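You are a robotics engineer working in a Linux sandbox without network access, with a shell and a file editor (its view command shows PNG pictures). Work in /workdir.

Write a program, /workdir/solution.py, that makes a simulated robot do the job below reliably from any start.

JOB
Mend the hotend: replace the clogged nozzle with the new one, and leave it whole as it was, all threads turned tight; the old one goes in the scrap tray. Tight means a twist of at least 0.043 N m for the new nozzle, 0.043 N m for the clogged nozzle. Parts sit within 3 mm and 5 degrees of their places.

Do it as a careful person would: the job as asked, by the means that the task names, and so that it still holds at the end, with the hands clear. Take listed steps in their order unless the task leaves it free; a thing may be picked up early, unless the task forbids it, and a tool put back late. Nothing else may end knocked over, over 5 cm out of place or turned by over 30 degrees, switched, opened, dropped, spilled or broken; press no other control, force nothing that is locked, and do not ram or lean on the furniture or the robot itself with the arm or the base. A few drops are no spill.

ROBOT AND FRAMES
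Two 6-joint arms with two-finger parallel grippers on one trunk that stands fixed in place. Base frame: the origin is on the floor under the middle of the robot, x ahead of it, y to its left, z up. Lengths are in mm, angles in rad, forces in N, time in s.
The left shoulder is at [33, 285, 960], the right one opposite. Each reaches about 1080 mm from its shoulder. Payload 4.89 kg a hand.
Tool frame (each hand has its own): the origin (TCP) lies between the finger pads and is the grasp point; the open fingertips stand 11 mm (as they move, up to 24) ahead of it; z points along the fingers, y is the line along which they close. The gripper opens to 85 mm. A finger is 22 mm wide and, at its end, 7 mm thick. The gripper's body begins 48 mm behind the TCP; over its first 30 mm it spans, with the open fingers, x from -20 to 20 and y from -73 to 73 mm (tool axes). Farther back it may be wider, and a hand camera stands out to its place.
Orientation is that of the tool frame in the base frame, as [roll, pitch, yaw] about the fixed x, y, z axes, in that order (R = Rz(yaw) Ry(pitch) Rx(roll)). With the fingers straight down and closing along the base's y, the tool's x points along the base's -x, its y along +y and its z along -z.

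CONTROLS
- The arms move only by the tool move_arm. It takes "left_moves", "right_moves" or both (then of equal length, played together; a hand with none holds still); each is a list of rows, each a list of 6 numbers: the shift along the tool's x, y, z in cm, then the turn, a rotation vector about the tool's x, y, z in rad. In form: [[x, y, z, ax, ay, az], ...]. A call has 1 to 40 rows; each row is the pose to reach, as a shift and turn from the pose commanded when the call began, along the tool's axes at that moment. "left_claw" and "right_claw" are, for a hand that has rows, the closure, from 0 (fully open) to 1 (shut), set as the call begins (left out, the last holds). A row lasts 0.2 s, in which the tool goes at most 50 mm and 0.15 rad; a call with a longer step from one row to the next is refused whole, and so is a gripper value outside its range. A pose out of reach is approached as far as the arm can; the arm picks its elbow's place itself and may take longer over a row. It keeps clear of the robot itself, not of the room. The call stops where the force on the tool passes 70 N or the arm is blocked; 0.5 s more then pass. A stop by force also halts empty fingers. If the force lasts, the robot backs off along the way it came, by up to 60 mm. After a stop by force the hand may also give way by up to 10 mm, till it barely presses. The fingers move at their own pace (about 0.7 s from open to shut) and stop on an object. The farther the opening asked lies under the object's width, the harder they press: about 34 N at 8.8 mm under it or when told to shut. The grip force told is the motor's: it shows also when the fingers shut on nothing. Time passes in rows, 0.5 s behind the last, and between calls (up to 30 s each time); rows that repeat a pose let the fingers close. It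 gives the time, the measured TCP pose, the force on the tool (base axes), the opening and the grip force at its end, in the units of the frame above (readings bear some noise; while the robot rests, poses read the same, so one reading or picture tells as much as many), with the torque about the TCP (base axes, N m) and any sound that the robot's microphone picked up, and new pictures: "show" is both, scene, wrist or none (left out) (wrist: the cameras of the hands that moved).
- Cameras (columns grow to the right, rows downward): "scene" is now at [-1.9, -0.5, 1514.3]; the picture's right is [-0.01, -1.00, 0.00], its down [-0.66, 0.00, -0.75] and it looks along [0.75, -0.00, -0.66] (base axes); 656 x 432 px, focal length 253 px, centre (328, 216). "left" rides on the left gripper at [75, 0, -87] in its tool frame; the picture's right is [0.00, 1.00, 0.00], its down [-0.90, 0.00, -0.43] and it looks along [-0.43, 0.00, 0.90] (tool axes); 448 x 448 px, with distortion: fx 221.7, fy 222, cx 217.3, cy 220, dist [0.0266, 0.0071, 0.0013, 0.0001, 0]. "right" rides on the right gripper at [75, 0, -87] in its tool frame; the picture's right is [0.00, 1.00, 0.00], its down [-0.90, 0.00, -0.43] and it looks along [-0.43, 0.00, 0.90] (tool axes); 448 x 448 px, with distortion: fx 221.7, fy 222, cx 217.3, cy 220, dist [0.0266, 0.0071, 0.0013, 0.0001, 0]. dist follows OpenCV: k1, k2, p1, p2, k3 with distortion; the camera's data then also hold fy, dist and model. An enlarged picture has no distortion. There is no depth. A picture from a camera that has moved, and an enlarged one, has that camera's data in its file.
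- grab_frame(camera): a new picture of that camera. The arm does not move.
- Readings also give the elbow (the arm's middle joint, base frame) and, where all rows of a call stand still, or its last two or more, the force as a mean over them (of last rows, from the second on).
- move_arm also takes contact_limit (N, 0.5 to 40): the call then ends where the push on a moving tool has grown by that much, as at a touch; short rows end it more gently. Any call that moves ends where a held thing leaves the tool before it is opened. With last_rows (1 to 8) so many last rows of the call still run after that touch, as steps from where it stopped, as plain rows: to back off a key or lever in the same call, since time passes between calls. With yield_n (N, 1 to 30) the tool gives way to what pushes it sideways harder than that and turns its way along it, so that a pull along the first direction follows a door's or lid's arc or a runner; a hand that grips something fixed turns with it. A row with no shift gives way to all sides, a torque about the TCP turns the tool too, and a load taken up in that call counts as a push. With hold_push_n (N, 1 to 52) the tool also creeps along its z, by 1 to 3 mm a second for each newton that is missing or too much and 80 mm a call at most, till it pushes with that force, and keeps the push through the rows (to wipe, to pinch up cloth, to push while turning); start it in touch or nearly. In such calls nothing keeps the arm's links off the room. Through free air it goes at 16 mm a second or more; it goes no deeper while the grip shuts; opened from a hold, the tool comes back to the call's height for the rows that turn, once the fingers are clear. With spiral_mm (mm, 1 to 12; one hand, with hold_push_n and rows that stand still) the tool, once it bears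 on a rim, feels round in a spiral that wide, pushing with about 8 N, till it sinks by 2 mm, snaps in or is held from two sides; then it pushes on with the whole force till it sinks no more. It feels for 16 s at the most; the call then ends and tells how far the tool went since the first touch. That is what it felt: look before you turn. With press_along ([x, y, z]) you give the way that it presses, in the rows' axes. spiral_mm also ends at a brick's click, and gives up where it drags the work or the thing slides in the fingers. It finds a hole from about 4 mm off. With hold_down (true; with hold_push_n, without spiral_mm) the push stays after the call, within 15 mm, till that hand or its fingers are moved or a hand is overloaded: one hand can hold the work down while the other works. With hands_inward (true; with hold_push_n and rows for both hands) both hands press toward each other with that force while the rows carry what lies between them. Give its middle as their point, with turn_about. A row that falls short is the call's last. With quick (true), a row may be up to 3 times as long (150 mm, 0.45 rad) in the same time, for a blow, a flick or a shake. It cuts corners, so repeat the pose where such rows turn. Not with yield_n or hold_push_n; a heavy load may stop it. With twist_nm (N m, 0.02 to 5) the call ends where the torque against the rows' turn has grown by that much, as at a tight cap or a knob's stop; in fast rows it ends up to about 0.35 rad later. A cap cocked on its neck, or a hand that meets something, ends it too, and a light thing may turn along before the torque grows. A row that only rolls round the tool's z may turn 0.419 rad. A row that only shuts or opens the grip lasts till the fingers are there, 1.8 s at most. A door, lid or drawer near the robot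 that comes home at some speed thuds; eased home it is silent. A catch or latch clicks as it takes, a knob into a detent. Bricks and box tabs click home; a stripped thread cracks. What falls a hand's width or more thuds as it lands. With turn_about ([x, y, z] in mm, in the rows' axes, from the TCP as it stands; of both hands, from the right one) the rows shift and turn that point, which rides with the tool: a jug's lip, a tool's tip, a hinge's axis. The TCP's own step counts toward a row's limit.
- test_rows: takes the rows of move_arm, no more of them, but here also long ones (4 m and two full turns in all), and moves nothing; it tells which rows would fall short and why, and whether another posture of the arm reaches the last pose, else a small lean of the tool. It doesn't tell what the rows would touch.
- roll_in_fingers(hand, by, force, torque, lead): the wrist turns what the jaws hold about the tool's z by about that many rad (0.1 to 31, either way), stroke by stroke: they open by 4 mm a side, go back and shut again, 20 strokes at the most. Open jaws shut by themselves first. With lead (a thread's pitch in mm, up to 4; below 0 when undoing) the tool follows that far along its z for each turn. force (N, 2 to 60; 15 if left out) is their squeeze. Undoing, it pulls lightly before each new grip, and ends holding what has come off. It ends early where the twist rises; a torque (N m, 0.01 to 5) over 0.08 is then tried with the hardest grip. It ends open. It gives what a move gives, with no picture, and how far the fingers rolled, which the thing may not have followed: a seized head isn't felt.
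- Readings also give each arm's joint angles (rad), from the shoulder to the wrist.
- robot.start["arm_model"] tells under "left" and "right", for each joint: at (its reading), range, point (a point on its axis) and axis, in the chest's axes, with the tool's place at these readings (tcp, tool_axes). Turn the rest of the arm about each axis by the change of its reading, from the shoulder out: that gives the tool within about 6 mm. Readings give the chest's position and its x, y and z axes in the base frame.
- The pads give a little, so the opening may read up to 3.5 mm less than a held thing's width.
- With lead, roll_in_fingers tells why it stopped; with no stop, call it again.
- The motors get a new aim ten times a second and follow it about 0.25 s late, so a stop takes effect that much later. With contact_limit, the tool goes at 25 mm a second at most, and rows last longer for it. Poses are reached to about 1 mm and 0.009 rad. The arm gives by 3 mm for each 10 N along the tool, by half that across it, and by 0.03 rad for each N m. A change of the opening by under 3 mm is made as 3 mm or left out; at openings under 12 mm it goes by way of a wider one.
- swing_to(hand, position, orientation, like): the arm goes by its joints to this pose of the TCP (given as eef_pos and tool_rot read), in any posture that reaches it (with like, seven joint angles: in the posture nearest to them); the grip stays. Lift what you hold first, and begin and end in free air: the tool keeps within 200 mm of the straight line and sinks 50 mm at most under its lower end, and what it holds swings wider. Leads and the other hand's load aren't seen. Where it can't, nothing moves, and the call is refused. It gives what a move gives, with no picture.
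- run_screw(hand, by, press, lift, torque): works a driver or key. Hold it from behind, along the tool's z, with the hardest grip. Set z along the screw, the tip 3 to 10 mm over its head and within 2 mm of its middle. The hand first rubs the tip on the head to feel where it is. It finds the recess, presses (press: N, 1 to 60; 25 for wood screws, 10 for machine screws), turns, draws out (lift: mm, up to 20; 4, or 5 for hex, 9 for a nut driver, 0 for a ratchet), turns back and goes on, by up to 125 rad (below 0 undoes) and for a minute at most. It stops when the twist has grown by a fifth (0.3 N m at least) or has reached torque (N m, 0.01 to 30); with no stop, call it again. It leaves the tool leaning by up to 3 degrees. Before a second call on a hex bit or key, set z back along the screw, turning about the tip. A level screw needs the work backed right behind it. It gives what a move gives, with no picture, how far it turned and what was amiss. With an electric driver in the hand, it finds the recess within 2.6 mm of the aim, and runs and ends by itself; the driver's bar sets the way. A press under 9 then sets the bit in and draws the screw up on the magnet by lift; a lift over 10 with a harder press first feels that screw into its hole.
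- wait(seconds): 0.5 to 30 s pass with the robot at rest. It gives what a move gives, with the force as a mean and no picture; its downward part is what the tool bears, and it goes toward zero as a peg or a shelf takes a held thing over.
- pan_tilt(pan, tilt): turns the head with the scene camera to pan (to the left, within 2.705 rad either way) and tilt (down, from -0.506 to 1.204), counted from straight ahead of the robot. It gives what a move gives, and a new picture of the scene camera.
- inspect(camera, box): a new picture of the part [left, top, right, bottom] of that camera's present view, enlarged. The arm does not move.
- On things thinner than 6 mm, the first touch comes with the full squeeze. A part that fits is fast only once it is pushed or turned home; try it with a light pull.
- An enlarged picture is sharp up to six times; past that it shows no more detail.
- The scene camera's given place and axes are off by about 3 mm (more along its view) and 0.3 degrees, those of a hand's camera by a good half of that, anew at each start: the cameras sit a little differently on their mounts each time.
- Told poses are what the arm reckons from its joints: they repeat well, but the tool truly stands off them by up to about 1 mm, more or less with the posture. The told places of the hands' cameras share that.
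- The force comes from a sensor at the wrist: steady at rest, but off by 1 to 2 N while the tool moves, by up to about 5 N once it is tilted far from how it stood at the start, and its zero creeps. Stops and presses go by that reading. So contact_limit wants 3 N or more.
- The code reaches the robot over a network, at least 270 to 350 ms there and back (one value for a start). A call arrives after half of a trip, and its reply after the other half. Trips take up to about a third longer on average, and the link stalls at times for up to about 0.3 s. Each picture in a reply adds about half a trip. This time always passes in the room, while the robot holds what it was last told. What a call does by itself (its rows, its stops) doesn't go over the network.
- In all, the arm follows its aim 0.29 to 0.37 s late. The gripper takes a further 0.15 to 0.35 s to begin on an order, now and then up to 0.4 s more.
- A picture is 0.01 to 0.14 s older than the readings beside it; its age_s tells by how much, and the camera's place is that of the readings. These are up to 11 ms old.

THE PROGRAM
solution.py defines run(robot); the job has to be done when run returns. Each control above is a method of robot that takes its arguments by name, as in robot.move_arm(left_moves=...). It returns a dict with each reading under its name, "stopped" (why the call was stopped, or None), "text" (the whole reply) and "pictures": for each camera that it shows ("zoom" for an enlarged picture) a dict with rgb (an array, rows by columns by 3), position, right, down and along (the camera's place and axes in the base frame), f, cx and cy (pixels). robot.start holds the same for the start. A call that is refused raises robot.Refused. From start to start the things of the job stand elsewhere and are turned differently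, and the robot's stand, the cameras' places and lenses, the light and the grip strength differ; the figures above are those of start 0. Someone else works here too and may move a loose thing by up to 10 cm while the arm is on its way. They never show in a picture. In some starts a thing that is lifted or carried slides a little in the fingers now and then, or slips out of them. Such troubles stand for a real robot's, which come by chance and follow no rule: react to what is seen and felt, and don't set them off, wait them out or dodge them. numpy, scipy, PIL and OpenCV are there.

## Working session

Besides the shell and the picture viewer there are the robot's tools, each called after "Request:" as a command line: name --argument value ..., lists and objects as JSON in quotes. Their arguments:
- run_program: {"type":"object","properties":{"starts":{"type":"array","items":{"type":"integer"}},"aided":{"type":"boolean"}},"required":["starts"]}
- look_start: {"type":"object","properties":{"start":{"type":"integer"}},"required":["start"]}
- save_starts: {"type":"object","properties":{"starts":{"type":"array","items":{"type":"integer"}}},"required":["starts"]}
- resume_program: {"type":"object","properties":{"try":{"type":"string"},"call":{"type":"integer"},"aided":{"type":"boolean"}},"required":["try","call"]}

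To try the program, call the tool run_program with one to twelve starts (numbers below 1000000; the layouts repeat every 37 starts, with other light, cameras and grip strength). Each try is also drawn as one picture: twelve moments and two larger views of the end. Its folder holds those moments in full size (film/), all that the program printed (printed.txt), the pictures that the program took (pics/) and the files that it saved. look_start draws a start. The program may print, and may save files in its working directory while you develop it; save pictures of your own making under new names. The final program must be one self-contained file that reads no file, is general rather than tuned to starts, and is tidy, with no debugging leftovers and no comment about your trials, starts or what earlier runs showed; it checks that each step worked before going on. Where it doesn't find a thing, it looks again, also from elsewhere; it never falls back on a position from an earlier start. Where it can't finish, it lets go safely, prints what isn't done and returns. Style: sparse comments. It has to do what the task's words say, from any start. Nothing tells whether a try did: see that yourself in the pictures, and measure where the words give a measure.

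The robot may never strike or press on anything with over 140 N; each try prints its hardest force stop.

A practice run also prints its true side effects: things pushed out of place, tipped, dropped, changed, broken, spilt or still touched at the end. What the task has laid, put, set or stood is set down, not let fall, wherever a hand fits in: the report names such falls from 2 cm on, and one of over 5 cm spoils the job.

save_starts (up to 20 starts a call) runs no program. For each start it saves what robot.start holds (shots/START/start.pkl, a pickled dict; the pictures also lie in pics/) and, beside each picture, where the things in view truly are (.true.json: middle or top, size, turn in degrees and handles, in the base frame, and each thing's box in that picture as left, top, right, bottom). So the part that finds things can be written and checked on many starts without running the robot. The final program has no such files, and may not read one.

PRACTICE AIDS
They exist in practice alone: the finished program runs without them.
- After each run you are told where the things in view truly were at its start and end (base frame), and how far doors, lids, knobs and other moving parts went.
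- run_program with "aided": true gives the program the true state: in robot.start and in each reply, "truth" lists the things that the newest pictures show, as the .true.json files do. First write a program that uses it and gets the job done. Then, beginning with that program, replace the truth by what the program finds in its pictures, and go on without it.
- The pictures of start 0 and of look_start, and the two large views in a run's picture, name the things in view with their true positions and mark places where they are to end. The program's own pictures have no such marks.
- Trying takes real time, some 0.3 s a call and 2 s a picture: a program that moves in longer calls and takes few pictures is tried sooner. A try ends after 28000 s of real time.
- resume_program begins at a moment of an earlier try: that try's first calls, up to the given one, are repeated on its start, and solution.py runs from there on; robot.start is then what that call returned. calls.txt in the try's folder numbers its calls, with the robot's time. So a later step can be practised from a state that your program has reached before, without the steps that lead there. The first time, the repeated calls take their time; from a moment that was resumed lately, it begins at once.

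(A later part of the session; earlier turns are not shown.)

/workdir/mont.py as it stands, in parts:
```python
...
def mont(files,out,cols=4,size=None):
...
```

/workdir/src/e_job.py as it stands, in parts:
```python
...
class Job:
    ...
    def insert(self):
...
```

```bash
cd /workdir && cat mont.py; ls runs/035_start343; echo; cat runs/035_start343/printed.txt | tail -30; echo; ls runs/035_start343/pics | tail -20; cat rp.py | head -40
```

```text
import sys,glob
from PIL import Image, ImageDraw
def mont(files,out,cols=4,size=None):
    ims=[Image.open(f).convert('RGB') for f in files]
    if size: ims=[i.resize((size,int(i.height*size/i.width)),Image.LANCZOS) for i in ims]
    w=max(i.width for i in ims);h=max(i.height for i in ims)
    rows=(len(ims)+cols-1)//cols
    M=Image.new('RGB',(w*min(cols,len(ims)),h*rows))
    for k,(i,f) in enumerate(zip(ims,files)):
        ImageDraw.Draw(i).text((3,3),'/'.join(f.split('/')[-3::2]),fill=(255,255,0))
        M.paste(i,(w*(k%cols),h*(k//cols)))
    M.save(out)
if __name__=='__main__':
    mont(sys.argv[4:],sys.argv[1],int(sys.argv[2]),int(sys.argv[3]) or None)
calls.txt
film
film.png
pics
printed.txt
solution.py

put_sock_on: the sock was not taken
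The hotend is mended.

103_zoom.json
103_zoom.png
105_zoom.json
105_zoom.png
113_zoom.json
113_zoom.png
115_zoom.json
115_zoom.png
117_zoom.json
117_zoom.png
124_zoom.json
124_zoom.png
133_zoom.json
133_zoom.png
135_zoom.json
135_zoom.png
137_zoom.json
137_zoom.png
139_zoom.json
139_zoom.png
# offline: load pictures of a run
import json,numpy as np,cv2,glob
from PIL import Image
exec(open('src/a_base.py').read()); exec(open('src/b_see.py').read()); exec(open('src/c_things.py').read())
np.set_printoptions(precision=2,suppress=True,linewidth=170)
def pic(run,name):
    j=json.load(open(f'runs/{run}/pics/{name}.json')); rgb=np.array(Image.open(f'runs/{run}/pics/{name}.png').convert('RGB'))
    return j,rgb
def view(run,name):
    j,rgb=pic(run,name); v=View(dict(j,rgb=rgb)); v.rgb=rgb; return v
def draw(v,model,pose,im=None,col=(0,255,255)):
    if im is None: im=v.rgb.copy()
    for c,_ in model:
        h=cv2.convexHull(v.project(pose@c).astype(np.float32))
        cv2.polylines(im,[(h*16).astype(np.int32)],True,col,1,cv2.LINE_AA,4)
    return im
```

```bash
cd /workdir && for s in 343 344 345 346 347 348 349 350 351 352 353 354; do echo "$s: $(tr '\n' '|' < runs/035_start$s/printed.txt)"; done; python3 - <<'E'
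import glob,os,sys
sys.path.insert(0,'/workdir')
from mont import mont
fs=[]
for s in range(343,355):
    Z=sorted(glob.glob(f'runs/035_start{s}/pics/*_zoom.png'))
    fs.append(Z[-1])
mont(fs,'/tmp/end035_sock.png',4,380)
E
cat runs/035_start343/calls.txt | cut -c1-140 | sed -n 1,150p | grep -n -i -E "roll_in|inspect" | head -70
```

```text
343: put_sock_on: the sock was not taken|The hotend is mended.|
344: The hotend is mended.|
345: put_sock_on: the sock was not taken|The hotend is mended.|
346: The hotend is mended.|
347: The hotend is mended.|
348: The hotend is mended.|
349: The hotend is mended.|
350: The hotend is mended.|
351: The hotend is mended.|
352: The hotend is mended.|
353: The hotend is mended.|
354: The hotend is mended.|
6:6 11.6 s inspect
8:8 17.1 s inspect
9:9 17.5 s inspect
10:10 18.0 s inspect
13:13 28.6 s inspect
14:14 29.1 s inspect
15:15 29.6 s inspect
17:17 33.4 s inspect
19:19 42.8 s inspect
21:21 47.9 s inspect
23:23 50.8 s inspect
37:37 154.0 s roll_in_fingers
38:38 215.6 s roll_in_fingers
43:43 232.7 s inspect
49:49 245.7 s inspect
51:51 250.0 s inspect
54:54 262.0 s inspect
64:64 289.7 s inspect
65:65 290.2 s inspect
74:74 378.3 s roll_in_fingers
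75:75 425.1 s roll_in_fingers
81:81 436.6 s inspect
83:83 440.1 s inspect
90:90 455.7 s inspect
92:92 460.9 s inspect
94:94 464.7 s inspect
100:100 480.4 s inspect
108:108 500.8 s inspect
110:110 506.9 s inspect
112:112 516.2 s inspect
114:114 521.3 s inspect
```

View /tmp/end035_sock.png

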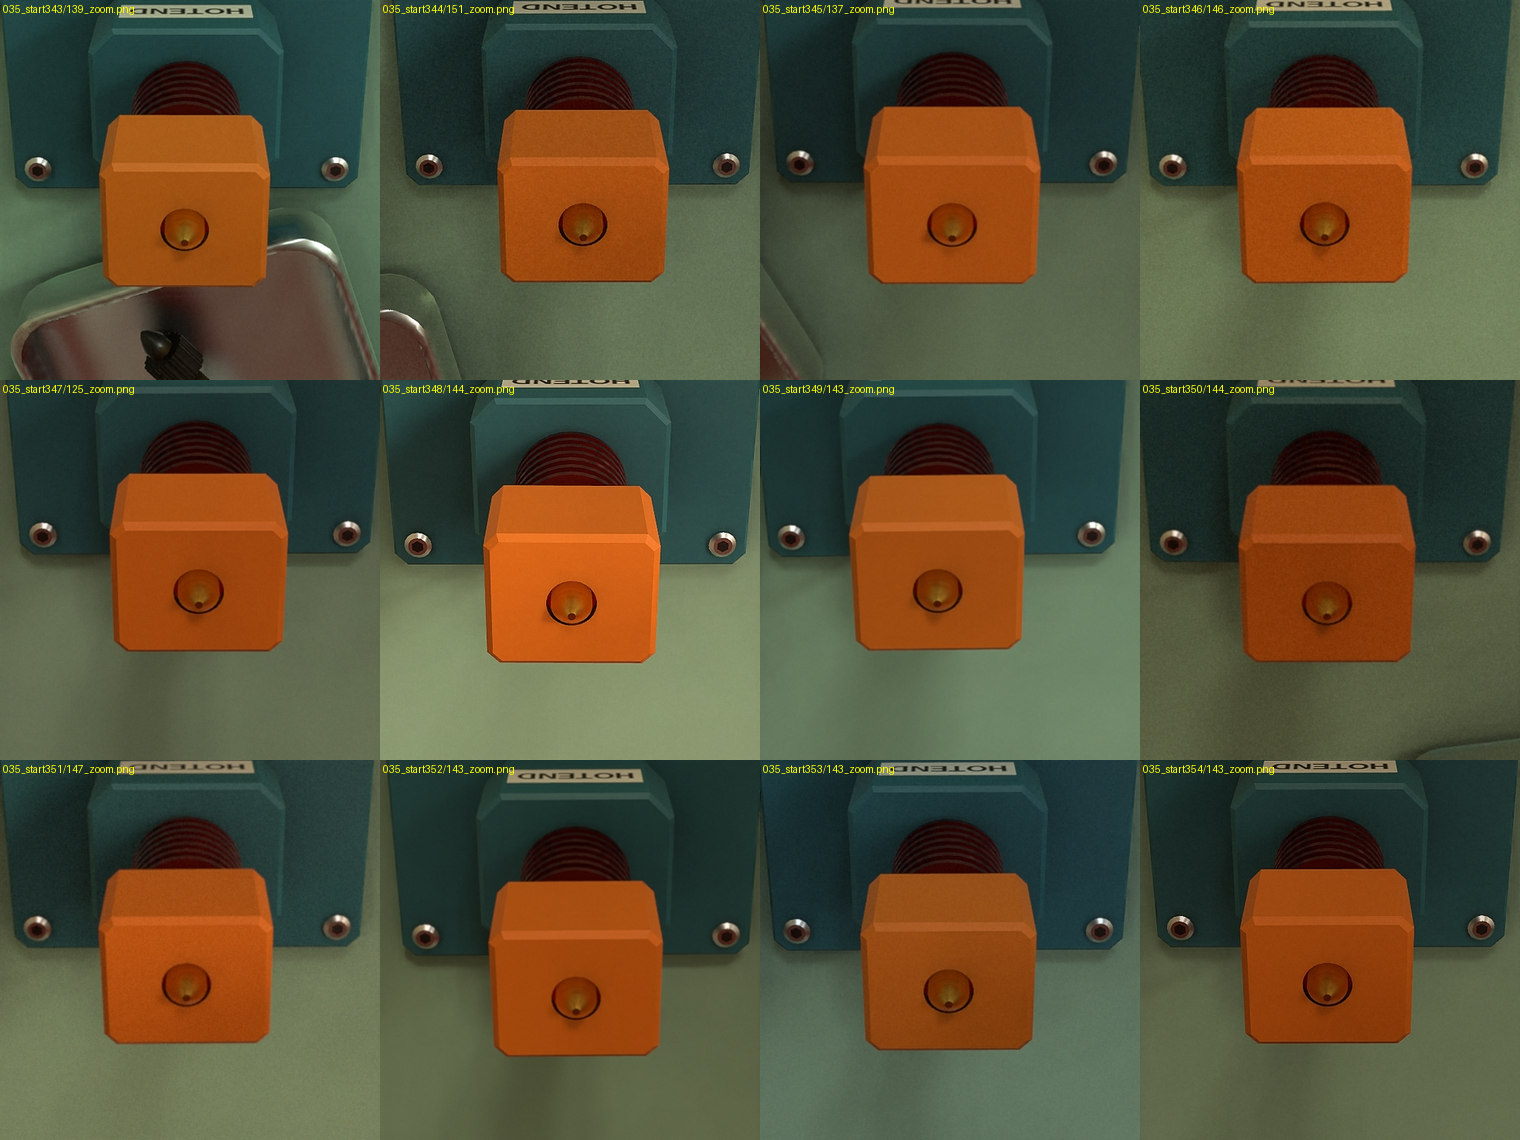

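```bash
cd /workdir && python3 - <<'E'
import glob,os,sys,re
sys.path.insert(0,'/workdir')
from mont import mont
fs=[]
for s in range(343,355):
    L=[l.split() for l in open(f'runs/035_start{s}/calls.txt') if l.strip() and l.split()[0].isdigit()]
    seq=[(int(l[0]),l[3]) for l in L if len(l)>3]
    first=next(i for i,(n,c) in enumerate(seq) if c.startswith('roll_in'))
    ins=[n for n,c in seq[first:] if c.startswith('inspect')][:3]
    print(s,ins)
    for n in ins:
        f=f'runs/035_start{s}/pics/{n:03d}_zoom.png'
        if os.path.exists(f): fs.append(f)
        else: print('missing',f)
mont(fs,'/tmp/end035_tray.png',6,270)
E
```

```text
343 [43, 49, 51]
missing runs/035_start343/pics/043_zoom.png
missing runs/035_start343/pics/049_zoom.png
missing runs/035_start343/pics/051_zoom.png
344 [42, 48, 50]
missing runs/035_start344/pics/042_zoom.png
missing runs/035_start344/pics/048_zoom.png
missing runs/035_start344/pics/050_zoom.png
345 [42, 48, 50]
missing runs/035_start345/pics/042_zoom.png
missing runs/035_start345/pics/048_zoom.png
missing runs/035_start345/pics/050_zoom.png
346 [42, 49, 52]
missing runs/035_start346/pics/042_zoom.png
missing runs/035_start346/pics/049_zoom.png
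missing runs/035_start346/pics/052_zoom.png
347 [42, 48, 50]
missing runs/035_start347/pics/042_zoom.png
missing runs/035_start347/pics/048_zoom.png
missing runs/035_start347/pics/050_zoom.png
348 [43, 49, 51]
missing runs/035_start348/pics/043_zoom.png
missing runs/035_start348/pics/049_zoom.png
missing runs/035_start348/pics/051_zoom.png
349 [42, 48, 50]
missing runs/035_start349/pics/042_zoom.png
missing runs/035_start349/pics/048_zoom.png
missing runs/035_start349/pics/050_zoom.png
350 [42, 48, 50]
missing runs/035_start350/pics/042_zoom.png
missing runs/035_start350/pics/048_zoom.png
missing runs/035_start350/pics/050_zoom.png
351 [44, 50, 52]
missing runs/035_start351/pics/044_zoom.png
missing runs/035_start351/pics/050_zoom.png
missing runs/035_start351/pics/052_zoom.png
352 [42, 48, 50]
missing runs/035_start352/pics/042_zoom.png
missing runs/035_start352/pics/048_zoom.png
missing runs/035_start352/pics/050_zoom.png
353 [43, 49, 51]
missing runs/035_start353/pics/043_zoom.png
missing runs/035_start353/pics/049_zoom.png
missing runs/035_start353/pics/051_zoom.png
354 [42, 48, 50]
missing runs/035_start354/pics/042_zoom.png
missing runs/035_start354/pics/048_zoom.png
missing runs/035_start354/pics/050_zoom.pngTraceback (most recent call last):
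  File "<stdin>", line 15, in <module>
  File "/workdir/mont.py", line 6, in mont
    w=max(i.width for i in ims);h=max(i.height for i in ims)
ValueError: max() iterable argument is empty
```

View /tmp/end035_tray.png

```text
The path /tmp/end035_tray.png does not exist. Please provide a valid path.
```

```bash
cd /workdir && ls runs/035_start343/pics/*zoom.png | xargs -n1 basename | tr '\n' ' '; python3 - <<'E'
import glob,os,sys,re
sys.path.insert(0,'/workdir')
from mont import mont
fs=[]
for s in range(343,355):
    L=[l.split() for l in open(f'runs/035_start{s}/calls.txt') if l.strip() and l.split()[0].isdigit()]
    seq=[(int(l[0]),l[3]) for l in L if len(l)>3]
    first=next(n for n,c in seq if c.startswith('roll_in'))
    allins=[n for n,c in seq if c.startswith('inspect')]
    Z=sorted(glob.glob(f'runs/035_start{s}/pics/*_zoom.png'))
    k=sum(n<first for n in allins)
    print(s,len(allins),len(Z),k)
    fs+=Z[k:k+3]
mont(fs,'/tmp/end035_tray.png',6,270)
E
```

```text
007_zoom.png 010_zoom.png 011_zoom.png 012_zoom.png 017_zoom.png 018_zoom.png 019_zoom.png 021_zoom.png 025_zoom.png 028_zoom.png 030_zoom.png 058_zoom.png 065_zoom.png 067_zoom.png 071_zoom.png 082_zoom.png 083_zoom.png 103_zoom.png 105_zoom.png 113_zoom.png 115_zoom.png 117_zoom.png 124_zoom.png 133_zoom.png 135_zoom.png 137_zoom.png 139_zoom.png 343 27 27 11
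344 30 30 11
345 27 27 11
346 26 26 11
347 24 24 11
348 26 26 11
349 26 26 11
350 26 26 11
351 26 26 11
352 26 26 11
353 26 26 11
354 26 26 11
```

View /tmp/end035_tray.png

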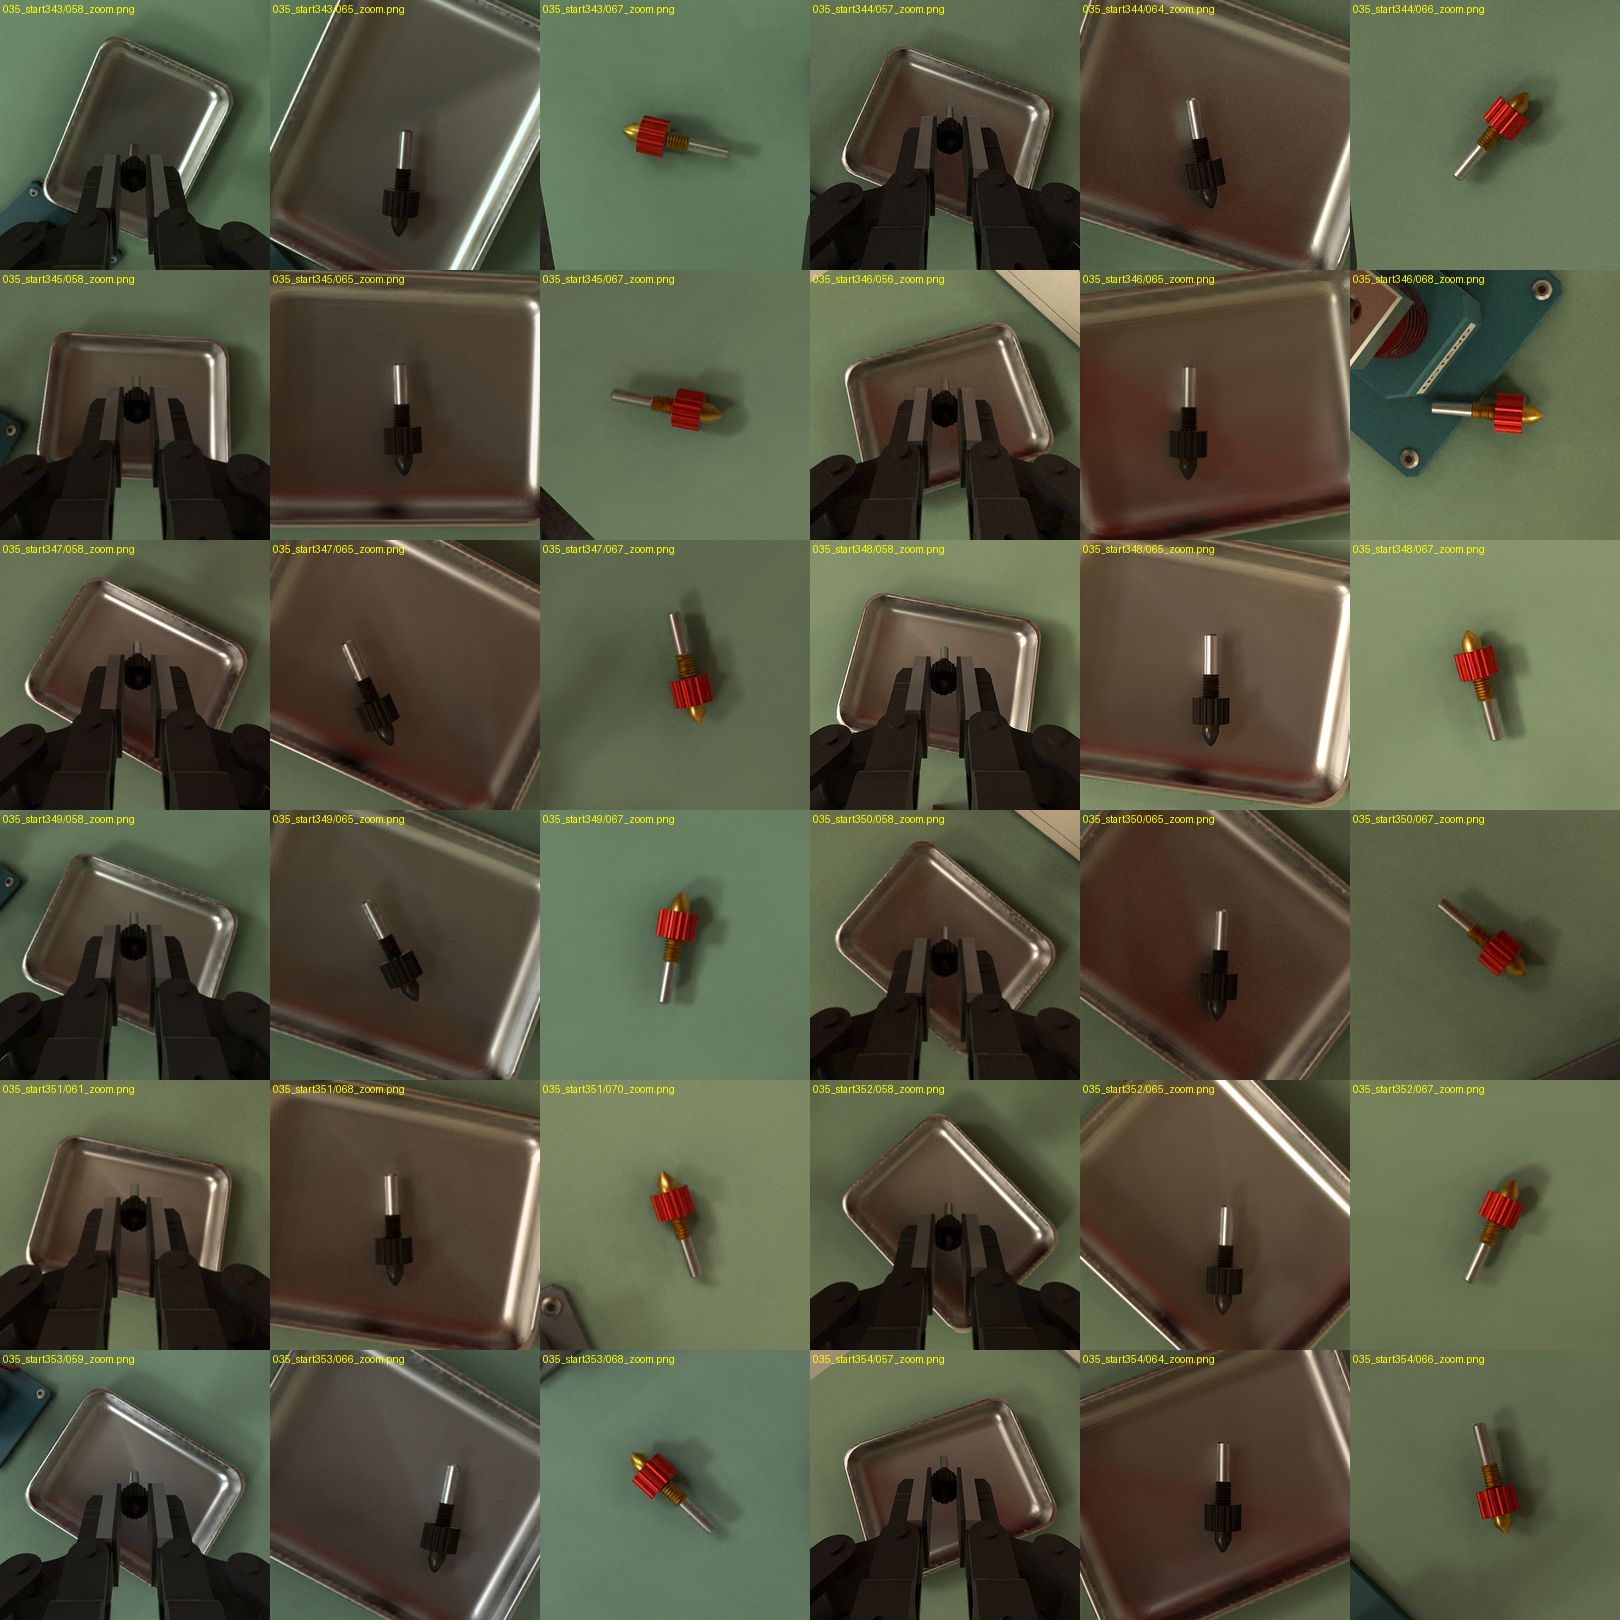

